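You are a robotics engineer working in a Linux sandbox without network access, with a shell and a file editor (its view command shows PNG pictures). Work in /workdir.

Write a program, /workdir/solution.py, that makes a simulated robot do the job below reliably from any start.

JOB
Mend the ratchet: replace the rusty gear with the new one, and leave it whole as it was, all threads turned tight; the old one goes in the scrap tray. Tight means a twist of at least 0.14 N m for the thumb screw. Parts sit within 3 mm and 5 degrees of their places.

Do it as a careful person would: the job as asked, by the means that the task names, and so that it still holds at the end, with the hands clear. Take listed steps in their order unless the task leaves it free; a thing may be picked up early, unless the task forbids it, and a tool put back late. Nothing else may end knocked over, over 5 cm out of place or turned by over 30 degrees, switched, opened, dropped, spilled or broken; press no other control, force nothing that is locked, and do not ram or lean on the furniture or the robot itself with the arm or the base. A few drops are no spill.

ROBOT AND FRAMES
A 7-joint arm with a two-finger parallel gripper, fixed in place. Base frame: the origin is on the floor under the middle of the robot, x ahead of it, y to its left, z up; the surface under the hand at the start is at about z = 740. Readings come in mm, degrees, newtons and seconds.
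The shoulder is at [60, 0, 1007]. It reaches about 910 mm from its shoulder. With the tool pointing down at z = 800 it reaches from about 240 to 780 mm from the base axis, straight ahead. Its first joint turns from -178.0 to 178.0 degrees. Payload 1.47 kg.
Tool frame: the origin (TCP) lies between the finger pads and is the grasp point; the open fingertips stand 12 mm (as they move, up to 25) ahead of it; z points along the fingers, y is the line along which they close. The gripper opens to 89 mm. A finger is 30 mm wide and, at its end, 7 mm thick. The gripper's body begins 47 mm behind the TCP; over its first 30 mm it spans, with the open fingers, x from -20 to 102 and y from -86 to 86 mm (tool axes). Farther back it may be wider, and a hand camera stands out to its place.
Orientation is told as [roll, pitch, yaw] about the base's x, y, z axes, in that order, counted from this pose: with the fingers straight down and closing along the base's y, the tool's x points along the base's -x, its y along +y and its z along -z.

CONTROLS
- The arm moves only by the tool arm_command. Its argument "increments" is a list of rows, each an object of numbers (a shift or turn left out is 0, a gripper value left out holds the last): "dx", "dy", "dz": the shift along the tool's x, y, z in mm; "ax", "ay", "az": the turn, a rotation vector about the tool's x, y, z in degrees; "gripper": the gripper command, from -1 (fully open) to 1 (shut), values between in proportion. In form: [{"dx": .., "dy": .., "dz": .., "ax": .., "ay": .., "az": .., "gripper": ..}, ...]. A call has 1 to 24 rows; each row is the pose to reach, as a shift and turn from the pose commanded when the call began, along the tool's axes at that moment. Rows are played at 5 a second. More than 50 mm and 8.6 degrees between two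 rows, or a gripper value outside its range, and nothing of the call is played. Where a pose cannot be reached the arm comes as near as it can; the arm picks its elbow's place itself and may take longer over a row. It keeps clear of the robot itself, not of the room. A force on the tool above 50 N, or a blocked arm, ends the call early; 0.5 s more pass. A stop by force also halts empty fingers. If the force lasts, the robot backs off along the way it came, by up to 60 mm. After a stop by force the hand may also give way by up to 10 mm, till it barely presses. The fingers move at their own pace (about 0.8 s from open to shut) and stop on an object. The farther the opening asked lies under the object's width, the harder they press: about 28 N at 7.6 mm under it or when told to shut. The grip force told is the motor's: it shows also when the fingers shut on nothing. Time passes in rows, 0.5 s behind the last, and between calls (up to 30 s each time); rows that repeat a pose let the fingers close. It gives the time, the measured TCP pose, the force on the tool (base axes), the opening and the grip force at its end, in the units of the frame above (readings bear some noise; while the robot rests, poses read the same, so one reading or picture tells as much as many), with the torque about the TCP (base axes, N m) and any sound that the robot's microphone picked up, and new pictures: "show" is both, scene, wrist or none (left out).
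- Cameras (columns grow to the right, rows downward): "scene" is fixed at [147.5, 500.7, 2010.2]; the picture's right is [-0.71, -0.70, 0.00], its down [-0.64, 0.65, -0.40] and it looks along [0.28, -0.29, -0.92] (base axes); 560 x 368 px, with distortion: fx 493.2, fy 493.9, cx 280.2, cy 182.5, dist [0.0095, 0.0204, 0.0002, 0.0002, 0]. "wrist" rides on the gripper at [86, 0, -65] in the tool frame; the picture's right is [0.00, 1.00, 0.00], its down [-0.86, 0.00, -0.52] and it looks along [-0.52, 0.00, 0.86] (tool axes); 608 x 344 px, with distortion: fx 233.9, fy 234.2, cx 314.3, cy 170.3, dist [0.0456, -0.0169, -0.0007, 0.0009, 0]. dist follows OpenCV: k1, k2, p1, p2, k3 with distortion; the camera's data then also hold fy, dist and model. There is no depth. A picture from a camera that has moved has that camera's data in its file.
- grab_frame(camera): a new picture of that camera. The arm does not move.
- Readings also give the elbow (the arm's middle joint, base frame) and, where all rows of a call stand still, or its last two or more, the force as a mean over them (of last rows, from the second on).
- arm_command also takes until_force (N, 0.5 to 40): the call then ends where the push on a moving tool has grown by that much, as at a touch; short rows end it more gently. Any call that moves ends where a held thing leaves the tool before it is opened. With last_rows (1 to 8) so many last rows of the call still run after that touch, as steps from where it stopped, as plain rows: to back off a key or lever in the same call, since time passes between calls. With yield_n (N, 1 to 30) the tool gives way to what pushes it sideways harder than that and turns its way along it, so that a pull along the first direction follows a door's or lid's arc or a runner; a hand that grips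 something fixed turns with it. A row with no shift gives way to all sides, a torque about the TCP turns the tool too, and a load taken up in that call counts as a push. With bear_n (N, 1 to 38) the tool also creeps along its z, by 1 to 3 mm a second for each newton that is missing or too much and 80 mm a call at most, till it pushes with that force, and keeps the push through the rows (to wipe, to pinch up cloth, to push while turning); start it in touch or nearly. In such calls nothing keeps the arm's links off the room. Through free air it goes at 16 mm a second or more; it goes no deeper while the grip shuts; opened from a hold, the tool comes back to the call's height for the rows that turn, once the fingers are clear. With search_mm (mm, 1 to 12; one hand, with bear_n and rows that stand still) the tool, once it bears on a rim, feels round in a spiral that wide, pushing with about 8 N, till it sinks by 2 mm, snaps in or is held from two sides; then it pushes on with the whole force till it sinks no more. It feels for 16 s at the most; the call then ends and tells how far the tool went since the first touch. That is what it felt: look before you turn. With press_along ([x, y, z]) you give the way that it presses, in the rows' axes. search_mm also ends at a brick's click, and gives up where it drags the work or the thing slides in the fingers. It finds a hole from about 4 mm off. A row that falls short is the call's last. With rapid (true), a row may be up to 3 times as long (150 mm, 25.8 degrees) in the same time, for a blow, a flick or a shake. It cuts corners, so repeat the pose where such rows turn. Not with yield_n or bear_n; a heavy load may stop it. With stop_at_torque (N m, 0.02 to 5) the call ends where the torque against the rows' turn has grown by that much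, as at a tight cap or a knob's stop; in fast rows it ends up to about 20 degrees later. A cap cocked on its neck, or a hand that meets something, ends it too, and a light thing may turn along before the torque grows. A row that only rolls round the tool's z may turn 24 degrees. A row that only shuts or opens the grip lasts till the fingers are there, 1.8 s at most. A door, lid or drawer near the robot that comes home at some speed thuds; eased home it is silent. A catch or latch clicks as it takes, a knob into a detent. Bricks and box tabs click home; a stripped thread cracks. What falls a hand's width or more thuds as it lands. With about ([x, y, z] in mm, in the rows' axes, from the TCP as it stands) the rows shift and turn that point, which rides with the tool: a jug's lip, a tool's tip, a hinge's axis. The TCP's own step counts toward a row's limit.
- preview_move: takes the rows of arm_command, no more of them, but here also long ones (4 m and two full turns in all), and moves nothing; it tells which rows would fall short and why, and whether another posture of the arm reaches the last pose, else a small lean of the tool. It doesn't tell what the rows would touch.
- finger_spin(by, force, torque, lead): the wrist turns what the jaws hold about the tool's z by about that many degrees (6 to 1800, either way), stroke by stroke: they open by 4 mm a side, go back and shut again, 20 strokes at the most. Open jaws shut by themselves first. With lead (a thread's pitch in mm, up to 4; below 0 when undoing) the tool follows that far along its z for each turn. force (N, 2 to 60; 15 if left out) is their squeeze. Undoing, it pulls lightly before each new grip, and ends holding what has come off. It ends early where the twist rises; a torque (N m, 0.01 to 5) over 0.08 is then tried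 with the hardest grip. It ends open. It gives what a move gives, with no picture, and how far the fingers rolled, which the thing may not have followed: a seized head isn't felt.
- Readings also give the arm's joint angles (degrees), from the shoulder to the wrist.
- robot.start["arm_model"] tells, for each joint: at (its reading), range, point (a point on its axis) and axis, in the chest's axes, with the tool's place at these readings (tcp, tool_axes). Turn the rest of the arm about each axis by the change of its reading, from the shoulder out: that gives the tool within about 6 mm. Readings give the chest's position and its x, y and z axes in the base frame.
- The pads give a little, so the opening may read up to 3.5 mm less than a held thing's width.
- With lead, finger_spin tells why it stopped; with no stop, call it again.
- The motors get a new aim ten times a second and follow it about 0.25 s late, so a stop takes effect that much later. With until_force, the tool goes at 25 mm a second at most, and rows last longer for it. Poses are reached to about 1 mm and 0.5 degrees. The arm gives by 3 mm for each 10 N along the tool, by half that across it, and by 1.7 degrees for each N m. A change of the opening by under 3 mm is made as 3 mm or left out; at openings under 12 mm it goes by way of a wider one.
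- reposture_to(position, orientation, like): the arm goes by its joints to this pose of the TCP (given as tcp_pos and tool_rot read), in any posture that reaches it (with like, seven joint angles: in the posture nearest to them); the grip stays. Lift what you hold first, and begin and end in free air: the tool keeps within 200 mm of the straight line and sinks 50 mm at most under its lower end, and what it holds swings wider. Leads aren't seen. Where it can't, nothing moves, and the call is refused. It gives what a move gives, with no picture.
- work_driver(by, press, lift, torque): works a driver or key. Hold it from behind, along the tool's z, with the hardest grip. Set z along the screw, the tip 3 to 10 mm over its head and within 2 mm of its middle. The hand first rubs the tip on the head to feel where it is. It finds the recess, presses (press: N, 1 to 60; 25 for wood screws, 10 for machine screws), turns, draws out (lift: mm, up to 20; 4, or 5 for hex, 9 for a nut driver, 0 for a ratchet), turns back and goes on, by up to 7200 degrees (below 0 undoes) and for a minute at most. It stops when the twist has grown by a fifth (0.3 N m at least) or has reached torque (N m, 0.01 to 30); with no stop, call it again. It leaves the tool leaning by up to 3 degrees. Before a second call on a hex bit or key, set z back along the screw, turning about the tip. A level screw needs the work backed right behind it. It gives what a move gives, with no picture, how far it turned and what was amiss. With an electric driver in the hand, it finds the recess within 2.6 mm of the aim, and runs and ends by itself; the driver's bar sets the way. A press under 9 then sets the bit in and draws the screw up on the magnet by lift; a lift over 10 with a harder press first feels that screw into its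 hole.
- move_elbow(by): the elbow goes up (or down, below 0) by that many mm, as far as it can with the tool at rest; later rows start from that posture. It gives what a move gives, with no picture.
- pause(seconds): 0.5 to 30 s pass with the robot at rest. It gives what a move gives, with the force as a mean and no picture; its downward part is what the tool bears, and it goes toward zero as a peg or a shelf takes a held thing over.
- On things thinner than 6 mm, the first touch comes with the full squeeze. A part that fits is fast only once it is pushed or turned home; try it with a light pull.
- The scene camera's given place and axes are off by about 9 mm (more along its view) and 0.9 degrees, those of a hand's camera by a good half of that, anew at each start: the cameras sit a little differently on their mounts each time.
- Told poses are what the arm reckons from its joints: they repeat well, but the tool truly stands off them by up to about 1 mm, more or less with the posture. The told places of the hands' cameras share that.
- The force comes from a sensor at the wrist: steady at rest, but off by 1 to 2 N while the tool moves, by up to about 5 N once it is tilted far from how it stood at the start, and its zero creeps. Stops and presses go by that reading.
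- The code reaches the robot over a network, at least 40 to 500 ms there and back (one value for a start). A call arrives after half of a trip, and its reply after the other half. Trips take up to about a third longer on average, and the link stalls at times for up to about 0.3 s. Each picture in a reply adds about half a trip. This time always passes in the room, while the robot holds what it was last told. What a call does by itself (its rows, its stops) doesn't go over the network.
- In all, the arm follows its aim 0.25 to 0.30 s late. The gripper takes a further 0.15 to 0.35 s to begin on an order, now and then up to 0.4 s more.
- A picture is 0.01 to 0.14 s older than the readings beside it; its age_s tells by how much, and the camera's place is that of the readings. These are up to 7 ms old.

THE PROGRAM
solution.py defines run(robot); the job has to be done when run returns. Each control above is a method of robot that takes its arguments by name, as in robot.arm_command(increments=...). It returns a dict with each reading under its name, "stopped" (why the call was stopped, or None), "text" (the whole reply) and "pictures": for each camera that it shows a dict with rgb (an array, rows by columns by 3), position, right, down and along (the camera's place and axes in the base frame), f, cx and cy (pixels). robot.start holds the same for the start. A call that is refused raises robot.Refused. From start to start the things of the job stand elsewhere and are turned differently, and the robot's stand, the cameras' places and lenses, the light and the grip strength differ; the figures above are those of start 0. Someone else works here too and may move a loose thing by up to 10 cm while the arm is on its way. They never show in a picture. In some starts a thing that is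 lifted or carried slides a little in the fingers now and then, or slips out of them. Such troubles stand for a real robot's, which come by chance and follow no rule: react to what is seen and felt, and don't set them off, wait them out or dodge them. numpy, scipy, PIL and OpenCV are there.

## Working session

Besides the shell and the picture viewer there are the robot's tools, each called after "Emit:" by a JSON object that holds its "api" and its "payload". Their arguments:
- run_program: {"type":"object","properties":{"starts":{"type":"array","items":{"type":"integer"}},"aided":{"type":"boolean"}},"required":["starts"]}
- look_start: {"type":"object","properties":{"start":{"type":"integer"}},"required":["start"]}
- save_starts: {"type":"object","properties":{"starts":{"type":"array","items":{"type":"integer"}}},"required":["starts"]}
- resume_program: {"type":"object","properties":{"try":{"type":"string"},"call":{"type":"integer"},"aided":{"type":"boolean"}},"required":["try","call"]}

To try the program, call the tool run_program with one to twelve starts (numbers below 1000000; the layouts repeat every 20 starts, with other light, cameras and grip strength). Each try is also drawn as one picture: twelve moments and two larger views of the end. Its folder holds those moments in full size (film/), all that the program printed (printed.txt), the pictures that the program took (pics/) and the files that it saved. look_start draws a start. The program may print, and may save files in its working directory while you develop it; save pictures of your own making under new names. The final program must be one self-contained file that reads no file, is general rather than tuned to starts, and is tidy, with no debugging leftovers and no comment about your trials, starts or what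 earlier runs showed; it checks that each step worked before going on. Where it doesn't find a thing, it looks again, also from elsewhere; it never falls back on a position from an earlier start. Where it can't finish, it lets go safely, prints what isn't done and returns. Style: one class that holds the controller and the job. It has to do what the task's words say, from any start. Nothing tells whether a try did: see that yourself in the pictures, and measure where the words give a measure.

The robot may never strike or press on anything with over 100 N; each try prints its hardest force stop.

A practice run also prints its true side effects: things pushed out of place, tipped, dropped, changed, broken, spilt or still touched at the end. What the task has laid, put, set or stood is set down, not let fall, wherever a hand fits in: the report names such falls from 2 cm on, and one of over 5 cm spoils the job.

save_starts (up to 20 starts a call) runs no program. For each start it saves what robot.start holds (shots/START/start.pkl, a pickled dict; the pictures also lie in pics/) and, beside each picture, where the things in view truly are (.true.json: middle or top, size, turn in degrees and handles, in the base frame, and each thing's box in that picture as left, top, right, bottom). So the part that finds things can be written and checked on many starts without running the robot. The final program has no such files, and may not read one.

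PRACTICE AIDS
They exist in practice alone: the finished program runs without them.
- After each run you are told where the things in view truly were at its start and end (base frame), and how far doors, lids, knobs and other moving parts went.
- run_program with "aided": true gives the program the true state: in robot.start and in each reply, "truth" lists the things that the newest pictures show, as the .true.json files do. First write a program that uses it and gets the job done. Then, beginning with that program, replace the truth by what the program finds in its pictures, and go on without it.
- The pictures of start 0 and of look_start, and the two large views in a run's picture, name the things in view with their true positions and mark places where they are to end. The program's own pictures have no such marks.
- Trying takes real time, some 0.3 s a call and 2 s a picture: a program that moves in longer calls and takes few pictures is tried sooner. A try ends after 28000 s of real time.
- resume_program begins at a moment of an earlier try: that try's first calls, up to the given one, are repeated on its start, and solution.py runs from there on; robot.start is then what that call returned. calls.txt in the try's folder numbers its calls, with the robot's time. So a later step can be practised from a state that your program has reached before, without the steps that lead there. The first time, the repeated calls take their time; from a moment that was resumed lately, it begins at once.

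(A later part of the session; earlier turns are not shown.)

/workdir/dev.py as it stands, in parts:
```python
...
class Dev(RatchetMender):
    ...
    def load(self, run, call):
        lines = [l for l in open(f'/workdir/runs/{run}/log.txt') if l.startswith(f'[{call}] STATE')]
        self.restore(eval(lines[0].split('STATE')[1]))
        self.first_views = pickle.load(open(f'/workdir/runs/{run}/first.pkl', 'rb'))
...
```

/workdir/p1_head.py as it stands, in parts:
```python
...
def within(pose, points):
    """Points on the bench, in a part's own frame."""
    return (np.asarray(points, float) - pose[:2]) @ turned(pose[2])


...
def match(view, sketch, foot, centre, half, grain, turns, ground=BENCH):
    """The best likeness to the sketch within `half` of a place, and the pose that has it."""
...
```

```bash
cd /workdir && sed -n 1,330p p3_job.py
```

```text
    def survey(self):
        self.find_ratchet()
        self.measure()
        for screw in self.screws:
            screw.pose, screw.foot = self.seat_of(screw), SCREW_SEAT
        self.cover.pose, self.cover.foot = self.ratchet, BODY_TOP
        self.old_gear.pose, self.old_gear.foot = self.ratchet, POCKET_FLOOR

    def seat_of(self, screw):
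        return np.r_[placed(self.ratchet, (screw.seat, 0)), 0]

    def see_body(self):
        """Measures the open ratchet anew, as it has some play in its cradle."""
        view = self.look_at(self.ratchet, 115, self.along(), back=15)
        pose, share = fit_pose([view], BODY_EDGES, self.bench, self.ratchet)
        self.say('body', pose, share)
        if share > 0.7:
            self.ratchet = pose

    # ------------------------------------------------------------ finding loose things

    def lookouts(self, places=LOOKOUTS):
        """Pictures from high up that between them cover the bench round the ratchet."""
        for place in places:
            yield self.look_at(placed(self.ratchet, place), 300, self.along())

    def take_stock(self):
        """Finds the tray and the new gear, and keeps the pictures to tell later changes by."""
        self.first_views = list(self.lookouts())
        self.locate_tray(self.first_views)
        for view in chain(self.first_views, self.lookouts(FAR_LOOKOUTS)):
            found = search(view, GEAR_SKETCH, self.bench, placed(self.ratchet, (40, -70)), 450, 2.5,
                           np.arange(0, 90, 20), 45)
            self.say('stock', [(round(s, 2), within(self.ratchet, p[:2]).round()) for s, p in found[:3]])
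            if any(score > 0.55 and self.spot(self.new_gear, pose, 0) for score, pose in found[:2]):
                return
        raise RuntimeError("the new gear can't be found")

    def tray_in(self, view, centre, half, least):
        score, pose = search(view, TRAY_SKETCH, self.bench, centre, half, 4, np.arange(0, 180, 10), 90)[0]
        self.say('tray', score, pose)
        self.tr('scrap tray')
        return pose if score > least else None

    def locate_tray(self, views=()):
        for view in chain(views, self.lookouts(LOOKOUTS + FAR_LOOKOUTS)):
            tray = self.tray_in(view, placed(self.ratchet, (-100, -60)), 360, 0.45)
            if tray is not None:
                self.tray = tray
                return
        raise RuntimeError("the scrap tray can't be found")

    def bare_place(self):
        """A place on the robot's side of the holder where nothing lies on the bench."""
        view = self.look_at(placed(self.ratchet, (330, -200)), 260, self.along())

        def clutter(place):
            image, seen = plan_view(view, np.r_[place, self.ratchet[2]], (-70, -55), (85, 55), 3, self.bench)
            colours = shades(image)[seen]
            if seen.mean() < 0.8:
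                return np.inf
            self.say('clutter', np.percentile(np.linalg.norm(colours - np.median(colours, 0), axis=1), 99))
            return max(12, np.percentile(np.linalg.norm(colours - np.median(colours, 0), axis=1), 99))

        return min(placed(self.ratchet, PARKING), key=clutter)

    def spot(self, part, pose, foot):
        """Looks closely for an upright part near a pose, and notes it. True if it is there."""
        view, level = self.look_at(pose, 115, self.along(), back=15), self.bench + foot
        self.hide_twin(view, part)
        fitted, share = fit_pose([view], part.edges, level, pose)
        self.say('spot', part.name, fitted, share)
        if share < 0.68:
            ground = GROUNDS.get(foot, BENCH)
            score, pose = match(view, part.sketch, level, pose, 70, 2, np.arange(0, part.period, 10), ground)
            _, pose = match(view, part.sketch, level, pose, 6, 1, pose[2] + np.arange(-6, 7, 3), ground)
            fitted, share = fit_pose([view], part.edges, level, pose)
            self.say('  or', score, fitted, share)
            self.tr(part)
            if score < 0.45 or share < part.share:
                part.astray = True
                return False
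        part.pose, part.foot, part.lean, part.astray = fitted, foot, np.zeros(3), False
        self.tr(part)
        return True

    def study(self, part, place):
        """Looks from three sides for a part that may lie any way; gives the best fit."""
        frame = np.r_[place[:2], self.ratchet[2]]
        views = [self.look_at(placed(frame, shift), 130, self.along(quarter))
                 for quarter, shift in ((1, (20, 0)), (1, (-60, -100)), (3, (-20, 0)))]
        for view in views:
            self.hide_twin(view, part)
        fits = [fit_free_pose(views, part.sketch, *pose)
                for pose in likely_poses(views, part, self.over(place, 0))[:16]]
        return max(((share * self.has_room(part, *pose), *pose) for share, *pose in fits), key=lambda fit: fit[0])

    def hide_twin(self, view, part):
        """Marks the part's look-alike in a picture, so that one isn't taken for the other."""
        for twin in self.parts:
            if twin is not part and twin.stances is part.stances and not twin.astray:
                points = corners(twin.sketch) * (1.2, 1.2, 1) @ rotation(twin.lean).T
                hide(view, self.over(twin.pose, twin.foot) + points)

    def has_room(self, part, foot, axes):
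        """Whether a part could lie so, without being sunk in the bench or in something on it."""
        points = foot + corners(part.sketch) @ axes.T
        middle = foot + axes[:, 2] * part.length / 2
        return points[:, 2].min() > self.bench - 4 and middle[2] > self.ground(middle) + 4

    def leads(self, part):
        """Places to look for a part: where it was last, then where the bench has changed."""
        yield part.pose[:2]
        places = changes(self.first_views, self.lookouts(), self.ratchet, self.bench + 12)
        others = np.array([other.pose[:2] for other in self.parts if other is not part])
        places.sort(key=lambda place: np.linalg.norm(place - part.pose[:2])
                    + 100 * (np.linalg.norm(others - place, axis=1).min() < 35))
        self.say('leads', within(self.ratchet, part.pose[:2]), [within(self.ratchet, p).round() for p in places])
        yield from places[:8]
        yield self.ratchet[:2]

    def seek(self, part):
        """Finds a part that is astray, and notes how it lies."""
        fits = []
        for place in self.leads(part):
            fits.append(self.study(part, place))
            self.say('study', within(self.ratchet, place), fits[-1][0], fits[-1][1], np.degrees(np.arccos(fits[-1][2][2, 2])))
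            if fits[-1][0] > 0.64:
                break
        share, foot, axes = max(fits, key=lambda fit: fit[0])
        self.tr(part)
        if share < 0.48:
            raise RuntimeError(f"{part.name} can't be found")
        tilt = np.degrees(np.arccos(np.clip(axes[2, 2], -1, 1)))
        part.astray, part.lean = False, leaning(tilt * (tilt > 5), bearing(axes[:, 2]))
        part.pose = np.r_[foot[:2], bearing(rotation(part.lean).T @ axes[:, 0])]
        part.foot = foot[2] - self.bench

    def find(self, part):
        """Brings what is known of a part up to date."""
        if part.astray or not (part.lean.any() or self.spot(part, part.pose, part.foot)):
            self.seek(part)

    def locate(self, part):
        """Finds a part, and stands it up if it has toppled."""
        for _ in range(4):
            self.find(part)
            if np.linalg.norm(part.lean) < 40 or not part.sides:
                return
            self.stand_up(part)
        raise RuntimeError(f"{part.name} doesn't stay upright")

    def stands_at(self, part, place, foot):
        upright = not part.astray and not part.lean.any()
        return upright and np.linalg.norm(part.pose[:2] - place[:2]) < 4 and abs(part.foot - foot) < 9

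    def ground(self, points, parts=()):
        """The level of what is under some points: the bench, the fixtures or one of these parts."""
        blocks = [(pose, *block) for pose, blocks in (
            (self.ratchet, RATCHET_BLOCKS), (self.holder, HOLDER_BLOCKS), (self.tray, TRAY_BLOCKS))
            for block in blocks]
        blocks += [(part.pose, shape, part.foot + top) for part in parts for shape, _, top, *_ in part.sketch]
        return self.bench + np.max([top * inside(placed(pose, shape), points, 1.5) for pose, shape, top in blocks], 0)

    def shortfall(self, part, place, axes, width, opening):
        """How much higher than a pose the tool has to be to keep off all things but the part."""
        points = place + hand_points(width, opening) @ axes.T
        ground = self.ground(points, [other for other in self.parts if other is not part])
        return max((ground + 1 - points[:, 2]).max(), 0)

    # ------------------------------------------------------------ handling a part

    def fit_in_hand(self, view, part, guesses, spread=(3, 1.5, 3, 0.5, 4, 2)):
        """The part's foot and tilt in the hand's axes as a picture shows them, and how surely."""
        if part.held_edges is None:
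            return guesses[0], 1.0
        hand = self.axes @ HAND

        def scene(x):
            return [(seen_from(view, self.tcp + hand @ x[:3], hand @ rotation(x[3:])), part.held_edges)]

        fits = [fit_edges(scene, guess, spread, (6, 4, 3, 2) if any(spread) else ()) for guess in guesses]
        pose, (share,) = max(fits, key=lambda fit: fit[1])
        self.say('in hand', part.name, spread, pose, share)
        self.tr(part)
        return pose, share

    def reckon_hold(self, part):
        """The part's foot and tilt in the hand's axes, going by where both stand."""
        hand = self.axes @ HAND
        turn = self.yaw + 180 + wrap(part.pose[2] - self.yaw - 180, part.period)
        tilt = Rotation.from_matrix(hand.T @ rotation(part.lean) @ rotation((0, 0, turn)))
        return np.r_[(self.over(part.pose, part.foot) - self.tcp) @ hand, tilt.as_rotvec(degrees=True)]

    def grip_pose(self, part, yaw, back=0):
        """The tool's place and axes for gripping a part along its axis, or `back` mm short of that."""
        axes = tool_axes(yaw, part.lean)
        return self.over(part.pose, part.foot) - (part.hold + back) * axes[:, 2], axes

    def reach_for(self, part, yaw):
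        """Puts the open fingers round a part, and makes sure that it is between them."""
        (above, _), (place, axes) = self.grip_pose(part, yaw, 36), self.grip_pose(part, yaw)
        self.travel(above, max(above[2] - self.bench, 115), yaw, part.width + 17)
        self.move(above, axes)
        if self.settle(place, until_force=6):
            self.move(self.aim - axes[:, 2])
        self.held = self.reckon_hold(part)
        guesses = [self.held + (0, 0, z, 0, 0, 0) for z in (0, 3)]
        self.seen, share = self.fit_in_hand(self.look(), part, guesses)
        if share < 0.5 or max(map(np.linalg.norm, ((self.seen - self.held)[:2], self.tcp - place))) > 4:
            part.astray = True
            raise RuntimeError(f"{part.name} isn't as it was seen")

    def fetch(self, part):
        """Grips a part along its axis, from a side where the hand has room."""
        behind = within(self.ratchet, part.pose[:2])[1] > 40
        yaw = self.along() - 45 * behind  # keeps the hand off the leaflet
        yaw += wrap(part.pose[2] + 180 - yaw, part.period)
        yaws = yaw + np.array([0, 90, -90, 180] + [45, -45, 135] * (part.period != 90))
        self.say('room', [round(self.shortfall(part, *self.grip_pose(part, y), part.width, part.width + 17), 1) for y in yaws])
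        self.reach_for(part, min(yaws, key=lambda yaw: max(
            2, self.shortfall(part, *self.grip_pose(part, yaw), part.width, part.width + 17))))
        self.grip(0)
        self.part, self.width = part, part.width
        self.check_grip()
        self.held[1] = self.seen[1] = 0
        self.seen, _ = self.fit_in_hand(self.look(), part, [self.seen])

    def check_grip(self):
        if abs(self.opening - self.width) > 4:
            raise RuntimeError(f"{self.part.name} isn't in the fingers")

    def check_hold(self):
        """Looks whether the held part has slid down or tilted, and allows for it if so."""
        self.check_grip()
        if self.seen is None:
            return
        view, part = self.look(), self.part
        _, before = self.fit_in_hand(view, part, [self.seen], (0,) * 6)
        for tilts, spread in (((0,), (0.4, 0.4, 5, 0.1, 0.3, 0.5)), ((0, -8, 8), (3, 1, 4, 0.3, 4, 2))):
            if before < 0.68:
                guesses = [self.seen + (-tilt * part.hold / 90, 0, -slide, 0, tilt, 0)
                           for slide in (0, 4, 8) for tilt in tilts]
                seen, share = self.fit_in_hand(view, part, guesses, spread)
                if share > max(before + 0.25, 0.6):
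                    self.say('SLID', seen - self.seen)
                    self.held, self.seen = self.held + seen - self.seen, seen
                    return

    def pose_for(self, place, height, yaw):
        """The tool's place and axes that bring the held part's foot to a point.

        The part is upright there, unless the tool has to lean outward to reach so far.
        """
        foot = self.over(place, height)
        hand = tool_axes(yaw) @ HAND @ rotation(self.held[3:]).T
        lean = np.degrees(max(overreach(foot - hand @ self.held[:3]), 0) / WRIST_UP)
        hand = rotation(np.r_[turned(bearing(foot - SHOULDER)) @ (0, -lean), 0]) @ hand
        return foot - hand @ self.held[:3], hand @ HAND

    @property
    def foot(self):
        """The held part's foot: its place on the bench and its height."""
        return self.tcp + self.axes @ HAND @ self.held[:3] - (0, 0, self.bench)

    def draw_up(self, by):
        """Draws the held part straight up, and doesn't force it."""
        self.check_grip()
        stopped = self.move(self.aim + (0, 0, by), step=5, until_force=12)
        self.check_grip()
        if stopped:
            raise RuntimeError(f"{self.part.name} doesn't come free")

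    def lift(self):
        """Lifts the held part till it clears everything."""
        self.draw_up(min(25, CLEAR - self.foot[2]))
        self.move(*self.pose_for(self.foot, CLEAR, self.yaw), step=15)
        self.check_grip()

    def carry(self, place, yaw, height):
        """Lifts the held part, takes it to a place and there down to a height."""
        self.lift()
        for level in (CLEAR, height):
            stopped = self.move(*self.pose_for(place, level, yaw), step=25, rest=1)
            self.check_hold()
            if stopped:
                raise RuntimeError(f"{self.part.name} met something on the way")

    def lower(self, place, yaw, height, force=4):
        """Lowers the held part gently toward a height till it touches; gives its foot's height then."""
        self.move(*self.pose_for(place, height - 6, yaw), step=2, until_force=force)
        self.check_grip()
        self.say('lowered', self.foot, height)
        self.tr(self.part)
        return self.foot[2]

    def insert(self, place, yaw, rim_height, seat):
        """Puts the held part into a hole, feeling for it if it lands on the rim."""
        self.carry(place, yaw, rim_height + 8)
        for reach in (2, 4, 5):
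            self.settle(*self.pose_for(place, rim_height + 3, yaw), until_force=4)
            if self.lower(place, yaw, seat) > rim_height - 2:
                self.play([(self.aim, self.aim_axes)] * 3, bear_n=8, search_mm=reach,
                          press_along=list(-self.aim_axes[2]))
                self.say('searched', self.foot)
                self.tr(self.part)
            elif self.foot[2] > seat + 2.5:
                self.lower(place, yaw, seat, force=6)
            self.check_grip()
            if self.foot[2] < rim_height - 3:
                return
            self.move(self.aim + (0, 0, 12), step=4)
            self.check_hold()
        raise RuntimeError(f"{self.part.name} doesn't go in")

    def release(self, foot, astray=False):
        """Lets go of the part where it stands, and draws the hand straight back."""
        part, self.part = self.part, None
        part.pose = np.r_[self.foot[:2], self.yaw + 180 + self.held[5]]
        part.foot, part.lean, part.astray = foot, np.zeros(3), astray
        self.grip(self.opening + 17)
        self.move(self.aim - 35 * self.aim_axes[:, 2])

    def free_hand(self):
        """After a trouble: puts back what the hand still holds, and leaves it open and clear."""
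        part = self.part
        self.read(self.robot.pause(seconds=2))
        if part is not None and self.opening > 4:
            with suppress(RuntimeError):
```

```bash
cd /workdir && sed -n 331,620p p3_job.py
```

```text
                self.draw_up(2)
                if self.seen is not None:
                    self.insert(part.pose, self.yaw, part.foot + 20, part.foot)
            self.move(self.aim - (0, 0, max(self.foot[2], 0) + 6), step=3, until_force=3)
            self.release(part.foot, astray=True)
        elif part is not None:
            self.part, part.astray, part.pose = None, True, np.r_[self.foot[:2], 0]
        if self.height < 115:
            self.grip(max(self.opening, 38))
            self.rise(115, until_force=15)

    # ------------------------------------------------------------ standing up a toppled part

    def side_grips(self, part):
        """Ways to grip a toppled part from above: square to its axis, or just so as to move it.

        Each is the gripped point, the yaw, the width there, the span to clear, and whether it is square.
        """
        axis, foot = rotation(part.lean)[:, 2], self.over(part.pose, part.foot)
        for (height, width), turn in product(part.sides, range(0, 360, 20 if axis[2] < -0.98 else 180)):
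            yield foot + height * axis, bearing(-axis) + turn, width, part.breadth, True
        points = corners(part.sketch) @ rotation(part.lean).T
        for yaw in self.ratchet[2] + np.arange(0, 360, 22.5):
            across, middle = tool_axes(yaw)[:, 1], axis * part.length / 2
            low, high = (points - middle).dot(across).min(), (points - middle).dot(across).max()
            yield foot + middle + across * (low + high) / 2, yaw, part.width, high - low, False

    def best_side_grip(self, part):
        """The deepest grip that the hand has room for, and that rights the part with the least lean."""
        grips = []
        for (point, yaw, width, span, square), lean, aside in product(
                self.side_grips(part), (0, 14, 25, -20), (0, -8, 8, -14, 14)):
            axes = tool_axes(yaw, leaning(lean, yaw + 180))
            place = point - axes @ (aside, 0, tip_reach(width) - 10)
            place[2] += self.shortfall(part, place, axes, width, span + 12)
            off, _, ahead = (point - place) @ axes
            depth, tilt = tip_reach(width) - ahead, bearing((rotation(part.lean)[:, 2] @ axes @ HAND)[::-2])
            rights = square and depth > 2 and 0 < tilt < MOST_LEAN + part.slack
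            cost = (0.3 * (10 - depth) ** 2 + off ** 2 / 16 + abs(lean) / 10 + 60 * (depth < 1 or abs(off) > 15)
                    + (0.6 * (tilt - part.slack) if rights else 60 + 15 * (not square))
                    + part.slack * np.linalg.norm(point[:2] - part.pose[:2]) / 50
                    + 5 * max(overreach(self.over(place, 125), axes), 0))
            grips.append(SimpleNamespace(cost=cost, place=place, axes=axes, yaw=yaw, width=width, span=span,
                                         rights=rights, tilt=tilt if square else 90))
        return min(grips, key=lambda grip: grip.cost)

    def stand_up(self, part):
        """Picks up a toppled part and stands it up, or else lays it where it is easier to grip."""
        spare, grip = self.bare_place(), self.best_side_grip(part)
        self.say('side grip', grip.cost, grip.place, yaw_and_lean(grip.axes), grip.width, grip.span, grip.tilt, grip.rights)
        part.astray = True
        self.travel(grip.place, 125, grip.yaw, grip.span + 12)
        self.move(self.over(grip.place, 125), grip.axes)
        self.move(grip.place + (0, 0, 12), step=5, until_force=4)
        if self.settle(grip.place, step=3, until_force=4):
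            self.move(self.aim + (0, 0, 1))
        x, _, z = (self.over(part.pose, part.foot) - self.tcp) @ self.axes @ HAND
        self.held, self.seen = np.array([x, 0, z, 0, grip.tilt, 0]), None
        self.say('side hold', self.held)
        self.tr(part)
        self.grip(0)
        self.part, self.width = part, np.clip(self.opening, 9, grip.span)
        standing = grip.rights and abs(self.opening - grip.width) < 4 and self.tcp[2] < grip.place[2] + 5
        self.peek(part)
        self.draw_up(125 - self.height)
        if standing and not part.slack:
            try:
                hole = placed(self.holder, (part.hole, 0))
                self.insert(hole, self.turn_to_lean(hole), HOLDER_TOP, HOLDER_TOP - THREAD)
                return self.release(HOLDER_TOP - THREAD)
            except RuntimeError as trouble:
                self.check_grip()
                print(f"Trouble: {trouble}.")
                standing = False
        self.lay_down(spare, min(grip.tilt, MOST_LEAN) if standing else MOST_LEAN * (abs(grip.tilt) > 135))

    def turn_to_lean(self, place):
        """Takes the held part over a place; gives a yaw at which the tool can lean as needed there."""
        for turn in (-45, -15, -75):
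            self.travel(place, 125, self.ratchet[2] + turn + 180 * (self.held[4] < 0))
            self.check_grip()
            if self.in_reach(*(self.pose_for(place, height, self.yaw) for height in (CLEAR, 0))):
                return self.yaw
        raise RuntimeError(f"the arm can't lean far enough to stand up {self.part.name}")

    def lay_down(self, place, lean):
        """Sets a part that is gripped from the side on the bench, with the tool leaning."""
        lowest = (corners(self.part.sketch) @ rotation((0, self.held[4] - lean, 0))[2]).min()
        self.held = np.r_[self.held[:3] + lowest * rotation((0, lean, 0))[:, 2], 0, lean, 0]
        yaw = self.turn_to_lean(place)
        self.carry(place, yaw, 30)
        self.lower(place, yaw, 0)
        self.release(0, astray=True)

    # ------------------------------------------------------------ the steps of the job

    def spin(self, screw, by, **options):
        """Turns a thumb screw down (or up, below 0) for a while; gives why it stopped."""
        if self.part is None:
            self.settle(self.over(screw.pose, SCREW_SEAT + screw.hold + 2), tool_axes(self.yaw))
        reply = self.read(self.robot.finger_spin(by=by, force=15, lead=PITCH * np.sign(by), **options))
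        screw.foot = np.clip(screw.foot - PITCH * reply["fingers rolled"] / 360, SCREW_SEAT, THREAD_START)
        return reply["stopped"] or ""

    def comes_out(self):
        """Pulls lightly at the gripped thumb screw. True if it follows."""
        return not self.move(self.aim + (0, 0, 7), step=1, until_force=4)

    def unscrew(self, screw):
        """Undoes a thumb screw and holds it. The last turn is made with a light pull."""
        self.reach_for(screw, self.along())
        bias = self.seen - self.held
        for _ in range(4):
            left = 360 * (THREAD_START - screw.foot) / PITCH - 220
            if left > 90 and abs(self.opening - screw.width) > 4:
                self.spin(screw, -min(left, 1800))
        for _ in range(8):
            self.grip(screw.width + 12)
            self.settle(self.over(screw.pose, THREAD_START + screw.hold), tool_axes(self.along() - 30))
            self.grip(0)
            self.move(self.aim + (0, 0, 1.5), tool_axes(self.along() + 140))
            if self.comes_out():
                break
        else:
            raise RuntimeError(f"{screw.name} doesn't come out")
        self.part, self.width, screw.foot = screw, screw.width, THREAD_START
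        self.check_grip()
        guesses = [np.array([0, 0, -screw.hold - z, 0, 0, 0]) for z in (0, 3, 6)]
        self.seen, _ = self.fit_in_hand(self.look(), screw, guesses, (1.5, 1.5, 3, 0.5, 1, 0.1))
        self.held = self.seen - bias * (1, 1, 0, 0, 1, 0)

    def in_its_hole(self, screw):
        return self.stands_at(screw, self.seat_of(screw), THREAD_START)

    def take_out(self, screw):
        """Undoes a thumb screw and stands it in the holder."""
        hole, foot = placed(self.holder, (screw.hole, 0)), HOLDER_TOP - THREAD
        if not self.in_its_hole(screw):
            self.locate(screw)
        if self.stands_at(screw, hole, foot):
            return
        if self.in_its_hole(screw):
            self.unscrew(screw)
        else:
            self.fetch(screw)
        self.insert(hole, self.along(), HOLDER_TOP, foot)
        self.release(foot)
        if not self.spot(screw, screw.pose, foot) or not self.stands_at(screw, hole, foot):
            raise RuntimeError(f"{screw.name} doesn't stand in the holder")

    def take_cover_off(self):
        place = self.bare_place()
        self.locate(self.cover)
        self.fetch(self.cover)
        self.carry(place, self.along(), 30)
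        if self.lower(place, self.along(), 0) > 8:
            raise RuntimeError("something lies where the cover was to go")
        self.release(0)

    def scrap_old_gear(self):
        gear = self.old_gear
        self.locate_tray()
        if not self.stands_at(gear, self.ratchet, POCKET_FLOOR):
            if self.scrapped():
                return
            self.locate(gear)
        self.fetch(gear)
        for _ in range(3):
            place = self.tray[:2] * (1 - np.clip(overreach(self.over(self.tray, CLEAR)), 0, 15) / 780)
            self.carry(place, self.along(), 40)
            tray = self.tray_in(self.look(), self.tray, 180, 0.36)
            if tray is None or np.linalg.norm(tray[:2] - self.tray[:2]) < 20:
                break
            self.tray = tray
        if self.lower(place, self.along(), TRAY_FLOOR) > TRAY_FLOOR + 14:
            raise RuntimeError("the rusty gear doesn't reach the tray's floor")
        self.release(TRAY_FLOOR)
        self.locate_tray()
        if not self.scrapped():
            raise RuntimeError("the rusty gear isn't in the tray")

    def scrapped(self):
        """Looks whether the rusty gear stands or lies on the tray's floor."""
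        gear = self.old_gear
        self.find(gear)
        middle = np.r_[gear.pose[:2], gear.foot] + rotation(gear.lean)[:, 2] * WHEEL_TOP
        return (np.abs(within(self.tray, middle[:2])) < (56, 41)).all() and middle[2] < TRAY_FLOOR + 26

    def fit_new_gear(self):
        gear = self.new_gear
        self.see_body()
        self.locate(gear)
        self.fetch(gear)
        self.insert(self.ratchet, self.along(), BODY_TOP, POCKET_FLOOR)
        self.release(POCKET_FLOOR)
        if not self.spot(gear, gear.pose, gear.foot) or not self.stands_at(gear, self.ratchet, POCKET_FLOOR):
            raise RuntimeError("the new gear doesn't sit in the ratchet")

    def fit_cover(self):
        cover, holes = self.cover, [(x, 0) for x in SCREW_PLACES]
        if cover.foot == 0 and not cover.astray:
            self.see_body()
        self.locate(cover)
        self.fetch(cover)
        self.carry(self.ratchet, self.along(), CLEAR - 2)
        for height in (GEAR_TOP, BODY_TOP + 3):
            self.settle(*self.pose_for(self.ratchet, height, self.along()), step=3, until_force=4)
        if self.lower(self.ratchet, self.along(), BODY_TOP) > BODY_TOP + 8:
            raise RuntimeError("the cover doesn't go on")
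        self.release(BODY_TOP)
        if not self.spot(cover, self.ratchet, BODY_TOP):
            raise RuntimeError("the cover isn't on the ratchet")
        self.say('cover off by', (placed(cover.pose, holes) - placed(self.ratchet, holes)).ravel())
        if np.linalg.norm(placed(cover.pose, holes) - placed(self.ratchet, holes), axis=1).max() > 1.6:
            raise RuntimeError("the cover's holes aren't over the threads")

    def start_screw(self, screw):
        """Puts a thumb screw in and gives it the first turns."""
        self.locate(screw)
        if self.in_its_hole(screw):
            self.reach_for(screw, self.along())
        else:
            self.fetch(screw)
            place = (self.seat_of(screw)[:2] + placed(self.cover.pose, (screw.seat, 0))) / 2
            self.insert(place, self.along(), BODY_TOP + PLATE, THREAD_START)
        screw.pose, screw.foot, screw.lean, screw.astray = self.seat_of(screw), THREAD_START, np.zeros(3), False
        self.spin(screw, 720, torque=TIGHT)
        self.part = None
        self.rise(115)

    def tighten(self, screw):
        """Turns a thumb screw down till the twist is reached twice running, and checks its height."""
        if not self.in_its_hole(screw):
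            self.start_screw(screw)
        self.reach_for(screw, self.along())
        stops = 0
        for _ in range(7):
            if stops < 2:
                stop = self.spin(screw, 360 if stops else 1800, torque=TIGHT)
                stops = stops + 1 if "torque asked" in stop or "too hard" in stop else 0
        screw.foot = SCREW_SEAT
        self.reach_for(screw, self.along())
        proud = (self.seen - self.held)[2]
        self.say('seated', self.seen - self.held)
        self.rise(115)
        if proud > 1.5:
            screw.foot += proud
            self.take_out(screw)
        if proud > 1.5 or stops < 2:
            raise RuntimeError(f"{screw.name} doesn't come tight on the cover")

    def attempt(self, step, *parts):
        """Does a step, starting it anew after a trouble. True if it has worked."""
        for _ in range(10):
            try:
                step(*parts)
                self.say('DONE', step.__name__)
                self.state()
                return True
            except (RuntimeError, self.robot.Refused) as trouble:
                print(f"Trouble: {trouble}.")
                self.say('TROUBLE', step.__name__, trouble)
                self.state()
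                with suppress(RuntimeError, self.robot.Refused):
                    self.free_hand()
        return False

    def mend(self):
        inner, outer = self.screws
        steps = [("finding the ratchet", self.survey),
                 ("finding the tray and the new gear", self.take_stock),
                 ("taking out the outer thumb screw", self.take_out, outer),
                 ("taking out the inner thumb screw", self.take_out, inner),
                 ("taking off the cover", self.take_cover_off),
                 ("putting the rusty gear in the scrap tray", self.scrap_old_gear),
                 ("fitting the new gear", self.fit_new_gear),
                 ("putting the cover on", self.fit_cover),
                 ("putting in the inner thumb screw", self.start_screw, inner),
                 ("putting in the outer thumb screw", self.start_screw, outer),
                 ("tightening the outer thumb screw", self.tighten, outer),
                 ("tightening the inner thumb screw", self.tighten, inner)]
        del steps[:self.first]
        while steps and self.attempt(*steps[0][1:]):
            steps.pop(0)
        with suppress(RuntimeError, self.robot.Refused):
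            self.rise(200)
        if steps:
            print("Not done: " + "; ".join(step[0] for step in steps) + ".")
        else:
            print("The ratchet is mended.")
```

```bash
cd /workdir && cat dev.py; echo ------; cat x.py; echo ------; cat x_inject.py; echo -----; cat x_inject2.py; echo ------; cat h3.py; cat b.sh lg.sh sm.sh; cat h2.py
```

```text
import pickle, time
np.set_printoptions(precision=2, suppress=True, linewidth=220)
LOG = open('log.txt', 'w')
class Spy:
    def __init__(s, robot):
        s.r = robot; s.start = robot.start; s.Refused = robot.Refused; s.n = 0; s.truth = {}
        if 'wrist' not in (s.start.get('pictures') or {}): s.start = dict(s.start, pictures=robot.grab_frame(camera='wrist')['pictures'])
    def __getattr__(s, name):
        f = getattr(s.r, name)
        def call(**k):
            t0 = time.time(); r = f(**k); s.n += 1
            if r.get('truth'):
                seen = {}
                for t in r['truth']:
                    if 'centre' in t: seen.setdefault(t['name'], []).append((t['centre'], t.get('yaw'), t.get('tilt')))
                s.truth.update(seen)
            if 'tcp_pos' in r:
                a = {x: y for x, y in k.items() if x not in ('increments', 'position', 'orientation', 'like')}
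                extra = [l for l in r['text'].split('\n') if not l.startswith(('time_s', 'tcp_pos', 'tool_rot', 'wrist_', 'gripper_', 'joint', 'elbow', 'chest', 'mean force'))]
                extra = [l.replace('the force on the tool changed by as much as was asked', 'TOUCH').replace("; the commanded pose now lies on the row's line, as far along as the tool got", '') for l in extra]
                print(f"    #{s.n} {name} {len(k.get('increments', []))} {a} t{r['time_s']} {r['tcp_pos']} {r['tool_rot']} F{r['wrist_force']} T{r['wrist_torque'][2]} w{r['gripper_width']}/{r['gripper_force']} j{r['joint angles'][2]},{r['joint angles'][6]} e{r['elbow'][2]:.0f} ({time.time()-t0:.0f}s)", *extra, file=LOG, flush=True)
            return r
        return call
class Dev(RatchetMender):
    shots = []
    first = 0
    saved = False
    drops = {}
    def free_hand(self):
        lost = self.part is not None and abs(self.opening - self.part.width) >= 4
        p = self.part
        if lost: self.look('lost'); self.tr(p)
        super().free_hand()
        if lost: self.look('lost2'); self.tr(p)
    def say(self, *a):
        print(f"[{self.robot.n}]", *[round(x, 2) if isinstance(x, float) else x for x in a], file=LOG, flush=True)
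    def tr(self, *names):
        for n in names:
            if not isinstance(n, str): n = {'the cover': 'cover plate', 'the rusty gear': 'rusty gear', 'the new gear': 'new gear'}.get(n.name, 'thumb screw')
            if self.robot.truth: self.say('   TRUTH', n, self.robot.truth.get(n))
    def picture(self):
        r = self.robot.grab_frame(camera="wrist"); d = dict(r['pictures']['wrist'])
        d.update(name=f"{self.robot.n} {self.label}", w=self.opening, mount=self.mount.copy(), bench=self.bench, truth=r.get('truth'), ratchet=self.ratchet, held=self.held)
        self.shots.append(d)
        return d
    def look(self, name=''):
        import sys
        self.label = name or ' '.join(sys._getframe(k).f_code.co_name for k in (1, 2))
        v = super().look(); self.shots[-1].update(tcp=self.tcp, axes=self.axes)
        return v
    def peek(self, p):
        self.look('peek'); self.tr(p)
    def state(self):
        r = lambda v: np.round(v, 3).tolist() if isinstance(v, (np.ndarray, np.floating)) else v
        st = {k: r(getattr(self, k)) for k in ('mount', 'bench', 'ratchet', 'holder', 'tray', 'held', 'seen')}
        st['parts'] = [(r(p.pose), r(p.foot), r(p.lean), bool(p.astray)) for p in self.parts]
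        st['part'] = [i for i, p in enumerate(self.parts) if p is self.part]
        st['width'] = self.width
        if self.first_views and not self.saved:
            self.saved = True; pickle.dump(self.first_views, open('first.pkl', 'wb'))
        self.say('STATE', st)
    def load(self, run, call):
        lines = [l for l in open(f'/workdir/runs/{run}/log.txt') if l.startswith(f'[{call}] STATE')]
        self.restore(eval(lines[0].split('STATE')[1]))
        self.first_views = pickle.load(open(f'/workdir/runs/{run}/first.pkl', 'rb'))
    def carry(self, place, yaw, height):
        part = self.part
        plan = self.drops.get(part.name)
        if plan and self.seen is not None:
            how = plan.pop(0)
            if how is not None:
                self.lift()
                goal, axes = self.pose_for(place, CLEAR, self.yaw); start = self.aim.copy()
                n = min(int(np.linalg.norm(goal - start) / 25) + 1, 20); k = min(int(how * n), n + 2); rows = []
                for i in range(1, n + 1):
                    sh = self.aim_axes.T @ ((goal - start) * i / n)
                    rows.append(dict(dx=float(sh[0]), dy=float(sh[1]), dz=float(sh[2]), gripper=1.0 if i < k - 2 else float(1 - 2 * (part.width + 5) / FULL_OPENING)))
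                self.read(self.robot.arm_command(increments=rows + rows[-1:] * 3))
                self.grip(0); self.say('DROP', part.name, how)
                self.check_grip()
        super().carry(place, yaw, height)
    def restore(self, d):
        A = lambda v: np.array(v) if isinstance(v, list) else v
        for k, v in d.items():
            if k == 'parts':
                for p, (pose, foot, lean, astray) in zip(self.parts, v): p.pose, p.foot, p.lean, p.astray = A(pose), foot, A(lean), astray
            elif k == 'threaded':
                pass
            elif k == 'part': self.part = self.parts[v[0]] if v else None
            else: setattr(self, k, A(v))
def run(robot):
    m = Dev(Spy(robot))
    try:
        experiment(m)
    except Exception as e:
        import traceback; traceback.print_exc(file=LOG); print('FAILED', repr(e))
    finally:
        m.state(); pickle.dump(m.shots, open('shots.pkl', 'wb')); LOG.flush()
------
def experiment(m):
    rng = np.random.default_rng(int(abs(m.tcp[0] * 1000 + m.tcp[1] * 10)))
    u = lambda a, b: float(rng.uniform(a, b))
    m.drops = {'the inner thumb screw': [u(.6, 1)], 'the new gear': [u(.85, 1.2)]}
    done = set()
    def wrapped(name, plan):
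        f = getattr(m, name)
        def g(*parts):
            p = parts[0] if parts else m.cover
            if (name, p.name) not in done:
                done.add((name, p.name)); m.drops[p.name] = [plan()]
            return f(*parts)
        g.__name__ = name
        setattr(m, name, g)
    wrapped('start_screw', lambda: max(0, u(-.3, 1.2)))
    wrapped('fit_cover', lambda: u(.7, 1.2))
    m.mend()
------
def experiment(m):
    rng = np.random.default_rng(int(abs(m.tcp[0] * 1000 + m.tcp[1] * 10)))
    u = lambda a, b: float(rng.uniform(a, b))
    m.drops = {'the outer thumb screw': [u(.25, 1)], 'the inner thumb screw': [u(.25, 1)], 'the cover': [u(.1, .8)], 'the rusty gear': [u(.2, .8)], 'the new gear': [u(.2, 1)]}
    m.mend()
-----
def experiment(m):
    rng = np.random.default_rng(int(abs(m.tcp[0] * 1000 + m.tcp[1] * 10)))
    u = lambda a, b: float(rng.uniform(a, b))
    m.drops = {'the inner thumb screw': [u(.6, 1)], 'the new gear': [u(.85, 1.2)]}
    done = set()
    def wrapped(name, plan):
        f = getattr(m, name)
        def g(*parts):
            p = parts[0] if parts else m.cover
            if (name, p.name) not in done:
                done.add((name, p.name)); m.drops[p.name] = [plan()]
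            return f(*parts)
        g.__name__ = name
        setattr(m, name, g)
    wrapped('start_screw', lambda: max(0, u(-.3, 1.2)))
    wrapped('fit_cover', lambda: u(.7, 1.2))
    m.mend()
------
from p1_head import *
import pickle,glob
np.set_printoptions(precision=1,suppress=True,linewidth=200)
def leaflet(view,ratchet,bench):
    view=SimpleNamespace(**{**vars(view),'free':view.free.copy()})
    low,high=(-120,60),(300,220)
    _,seen=plan_view(view,ratchet,low,high,4,bench)
    white=seen&~plan_view(hide_white(view,9),ratchet,low,high,4,bench)[1]
    cols=np.flatnonzero(white.sum(0)>5)
    u,v=low[0]+4*cols+2,low[1]+4*white.argmax(0)[cols]+2
    if len(cols)<20: return None
    fit=least_squares(lambda x:x[0]+x[1]*u-v,[np.median(v),0],loss='cauchy',f_scale=3).x
    return fit[0],np.degrees(fit[1]),len(cols),np.mean(np.abs(fit[0]+fit[1]*u-v)<5)
for r in sorted(glob.glob('runs/02[68]_*')):
    V=pickle.load(open(r+'/first.pkl','rb'))
    st=eval([l for l in open(r+'/log.txt') if 'STATE' in l][1].split('STATE')[1]); R=np.array(st['ratchet'])
    S=pickle.load(open(r+'/shots.pkl','rb'))
    T=[t for s in S for t in (s['truth'] or []) if 'leaflet' in t['name']][0]
    c=within(R,T['centre'][:2]); a=wrap(T['yaw']-R[2])
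    print(r[5:],'mid',c,'turn',round(a),'mid line at u=0',round(c[1]-c[0]*np.tan(np.radians(a))),[np.array(leaflet(v,R,st['bench']) or 0) for v in (V[0],V[2])])
cat p1_head.py p2_ctrl.py p3_job.py dev.py x.py > solution.py; python3 -c "import solution"; date
grep -v STATE runs/$1/log.txt | awk -v a=${2:-0} -v b=${3:-9999} '{n=$1; gsub(/[^0-9]/,"",n); if (n+0>=a && n+0<=b) print}' | sed -e "s/finger_spin 0 {'force': 15, /SPIN /" -e 's/arm_command/A/' -e 's/the twist at the wrist rose to the torque asked for/TWIST/' -e "s/, 'lead': -*1.0//" -e "s/, 'torque': 0.2//" -e 's/it has come off its thread and is still held/OFF/' -e 's/fingers rolled/r/' -e "s/'until_force'/uf/" -e 's/ ([0-9]*s)//' -e 's/   TRUTH/T/' -e 's/thumb screw/scr/' -e 's/\.0\b//g' | grep -v "  before" | cut -c1-${4:-210}
grep -v STATE runs/$1/log.txt | awk -v a=${2:-0} -v b=${3:-9999} '{n=$1; gsub(/[^0-9]/,"",n); if (n+0>=a && n+0<=b) print}' | grep -E "^\[|left the tool" | grep -v -E "clutter|in hand|room|  match" | awk '/TRUTH/{t=substr($0,index($0,"TRUTH")); if (t==p) next; p=t} {print}' | sed -e 's/np.float64//g' -e 's/TRUTH//' -e 's/thumb screw/scr/' -e 's/\.0\b//g' -e 's/(\(-*[0-9]*\)\.[0-9]\{6,\})/\1/' -e 's/arm_command.*stopped/stopped/' -e 's/array//g' | cut -c1-${4:-150}
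import pickle,sys,cv2,numpy as np
S=pickle.load(open(f'runs/{sys.argv[1]}/shots.pkl','rb'))
a,b=int(sys.argv[2]),int(sys.argv[3])
ims=[s['rgb'] for s in S if a<=int(s['name'].split()[0])<=b]
print(len(ims))
while len(ims)%2: ims.append(ims[0]*0)
cv2.imwrite('v/m.png',np.vstack([np.hstack(ims[i:i+2]) for i in range(0,len(ims),2)])[...,::-1])
```

```bash
cd /workdir && ls runs | tail -45 | tr '\n' ' '; echo; ls runs/026_* -d | head -1 | xargs ls; for r in runs/026_*; do echo "$r: $(grep -E 'TROUBLE' $r/log.txt | cut -c1-90 | tr '\n' ';')"; done; echo; grep -h "lowered" runs/026_*/log.txt | awk '{gsub(/[\[\]]/," "); print $6, $5-$6}' | sort -n | awk '{a[$1]=a[$1]" "sprintf("%.1f",$2)} END{for(k in a) print k":"a[k]}'
```

```text
022_start20 022_start21 022_start24 022_start25 023_start22 023_start23 023_start26 023_start27 023_start29 023_start30 023_start32 023_start35 024_start0 025_start0 025_start14 025_start19 025_start5 026_start61 026_start62 026_start63 026_start64 026_start66 026_start67 026_start68 026_start69 026_start70 026_start71 026_start72 026_start73 027_start74 027_start75 027_start76 027_start77 027_start78 027_start79 027_start80 027_start85 028_start76 028_start79 028_start80 028_start81 028_start82 028_start85 028_start94 028_start99 
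calls.txt
film
film.png
first.pkl
log.txt
pics
printed.txt
shots.pkl
solution.py
runs/026_start61: [136] TROUBLE take_cover_off the cover isn't in the fingers;[159] TROUBLE take_cover_off the cover isn't in the fingers;
runs/026_start62: [148] TROUBLE take_cover_off the cover isn't in the fingers;[175] TROUBLE take_cover_off the cover isn't in the fingers;
runs/026_start63: 
runs/026_start64: 
runs/026_start66: 
runs/026_start67: 
runs/026_start68: 
runs/026_start69: 
runs/026_start70: 
runs/026_start71: 
runs/026_start72: 
runs/026_start73: 

37.0: -0.1 -0.1 -0.1 -0.2 -0.3 -0.3 -1.2 0.0 0.0 0.0 0.1 0.1 0.1 0.1 0.2 0.2 0.2 0.3 0.3 0.3 0.4 0.4 0.4 0.6
4.0: -0.1 -0.1 -0.2 -0.3 -0.4 -0.9 0.0 0.3 0.3 13.8 2.3 2.9
38.0: -0.2 -0.3 0.0 0.0 0.2 0.2 0.2 0.3 0.4 0.4 0.6 0.6
19.0: -0.1 0.0 0.1 0.1 0.1 0.1 0.2 0.2 0.4 0.5 0.5 0.7 11.8 16.9
8.0: -0.0 -0.1 -0.2 -0.3 -0.3 -0.4 -0.4 -0.4 -0.4 -0.5 -0.5 -0.5 -0.5 -0.7 -0.7 -0.7 -0.9 -0.9 -1.0 -1.1 -1.1 -1.1 0.1 0.1
0: -0.2 -0.6 -0.8 0.1 0.1 0.2 0.2 0.2 0.2 0.3 0.3 0.4
```

```bash
cd /workdir && python3 - <<'E'
import pickle,glob,re,numpy as np
from p1_head import *
for r in sorted(glob.glob('runs/026_*'))[:12]:
    S=pickle.load(open(r+'/shots.pkl','rb'))
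    st=eval([l for l in open(r+'/log.txt') if 'STATE' in l][1].split('STATE')[1]); R=np.array(st['ratchet'])
    T=[t for s in S for t in (s['truth'] or []) if 'leaflet' in t['name']][0]
    print(within(R,T['centre'][:2]).round(), {k:v for k,v in T.items() if k in('size','tilt','yaw','centre')})
import collections
d=collections.defaultdict(list)
for r in sorted(glob.glob('runs/026_*')):
    for l in open(r+'/log.txt'):
        m=re.match(r'\[\d+\] in hand (.*?) \(3, 1.5, 3, 0.5, 4, 2\) \[(.*)\] (.*)',l)
        if m: d[m[1][-6:]].append(float(m[2].split()[4]))
for k,v in d.items(): print(k,len(v),np.percentile(v,[0,2,50,98,100]).round(1))
E
```

```text
[111. 192.] {'centre': [872.0, -170.0, 873.0], 'size': [420.0, 193.0, 265.0], 'yaw': -91.0, 'tilt': 0}
[174. 204.] {'centre': [884.0, -134.0, 873.0], 'size': [420.0, 193.0, 265.0], 'yaw': -86.0, 'tilt': 0}
[131. 244.] {'centre': [875.0, -40.0, 873.0], 'size': [420.0, 193.0, 265.0], 'yaw': -88.0, 'tilt': 0}
[122. 238.] {'centre': [869.0, -31.0, 873.0], 'size': [420.0, 193.0, 265.0], 'yaw': -90.0, 'tilt': 0}
[ 94. 246.] {'centre': [876.0, -54.0, 873.0], 'size': [420.0, 193.0, 265.0], 'yaw': -91.0, 'tilt': 0}
[141. 235.] {'centre': [866.0, -51.0, 873.0], 'size': [420.0, 193.0, 265.0], 'yaw': -88.0, 'tilt': 0}
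[-36. 230.] {'centre': [910.0, 76.0, 873.0], 'size': [420.0, 193.0, 265.0], 'yaw': -87.0, 'tilt': 0}
[ 61. 230.] {'centre': [860.0, 29.0, 873.0], 'size': [420.0, 193.0, 265.0], 'yaw': -94.0, 'tilt': 0}
[ 21. 209.] {'centre': [840.0, -80.0, 873.0], 'size': [420.0, 193.0, 265.0], 'yaw': -97.0, 'tilt': 0}
[143. 223.] {'centre': [854.0, -152.0, 873.0], 'size': [420.0, 193.0, 265.0], 'yaw': -94.0, 'tilt': 0}
[152. 225.] {'centre': [855.0, -162.0, 873.0], 'size': [420.0, 193.0, 265.0], 'yaw': -86.0, 'tilt': 0}
[ 92. 238.] {'centre': [869.0, 0.0, 873.0], 'size': [420.0, 193.0, 265.0], 'yaw': -86.0, 'tilt': 0}
 screw 120 [-2.4 -0.6  0.2  1.   1.5]
 cover 56 [-2.6 -2.4 -0.4  0.4  0.6]
w gear 24 [-1.1 -1.  -0.1  0.3  0.3]
```

```bash
cd /workdir && for r in runs/026_*; do grep -H "lowered" $r/log.txt | awk -v r=$r '{l=$0; gsub(/[\[\]]/," "); d=$(NF-1)-$NF; if (d>2) print l}'; done
```

```text
runs/026_start62/log.txt:[226] lowered [693.99 225.43   6.9 ] 4.0
runs/026_start63/log.txt:[158] lowered [680.51 288.66  17.8 ] 4.0
runs/026_start68/log.txt:[191] lowered [680.23  40.08  35.9 ] 19.0
runs/026_start71/log.txt:[167] lowered [679.68 188.62   6.3 ] 4.0
runs/026_start73/log.txt:[200] lowered [629.89  90.73  30.8 ] 19.0
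```

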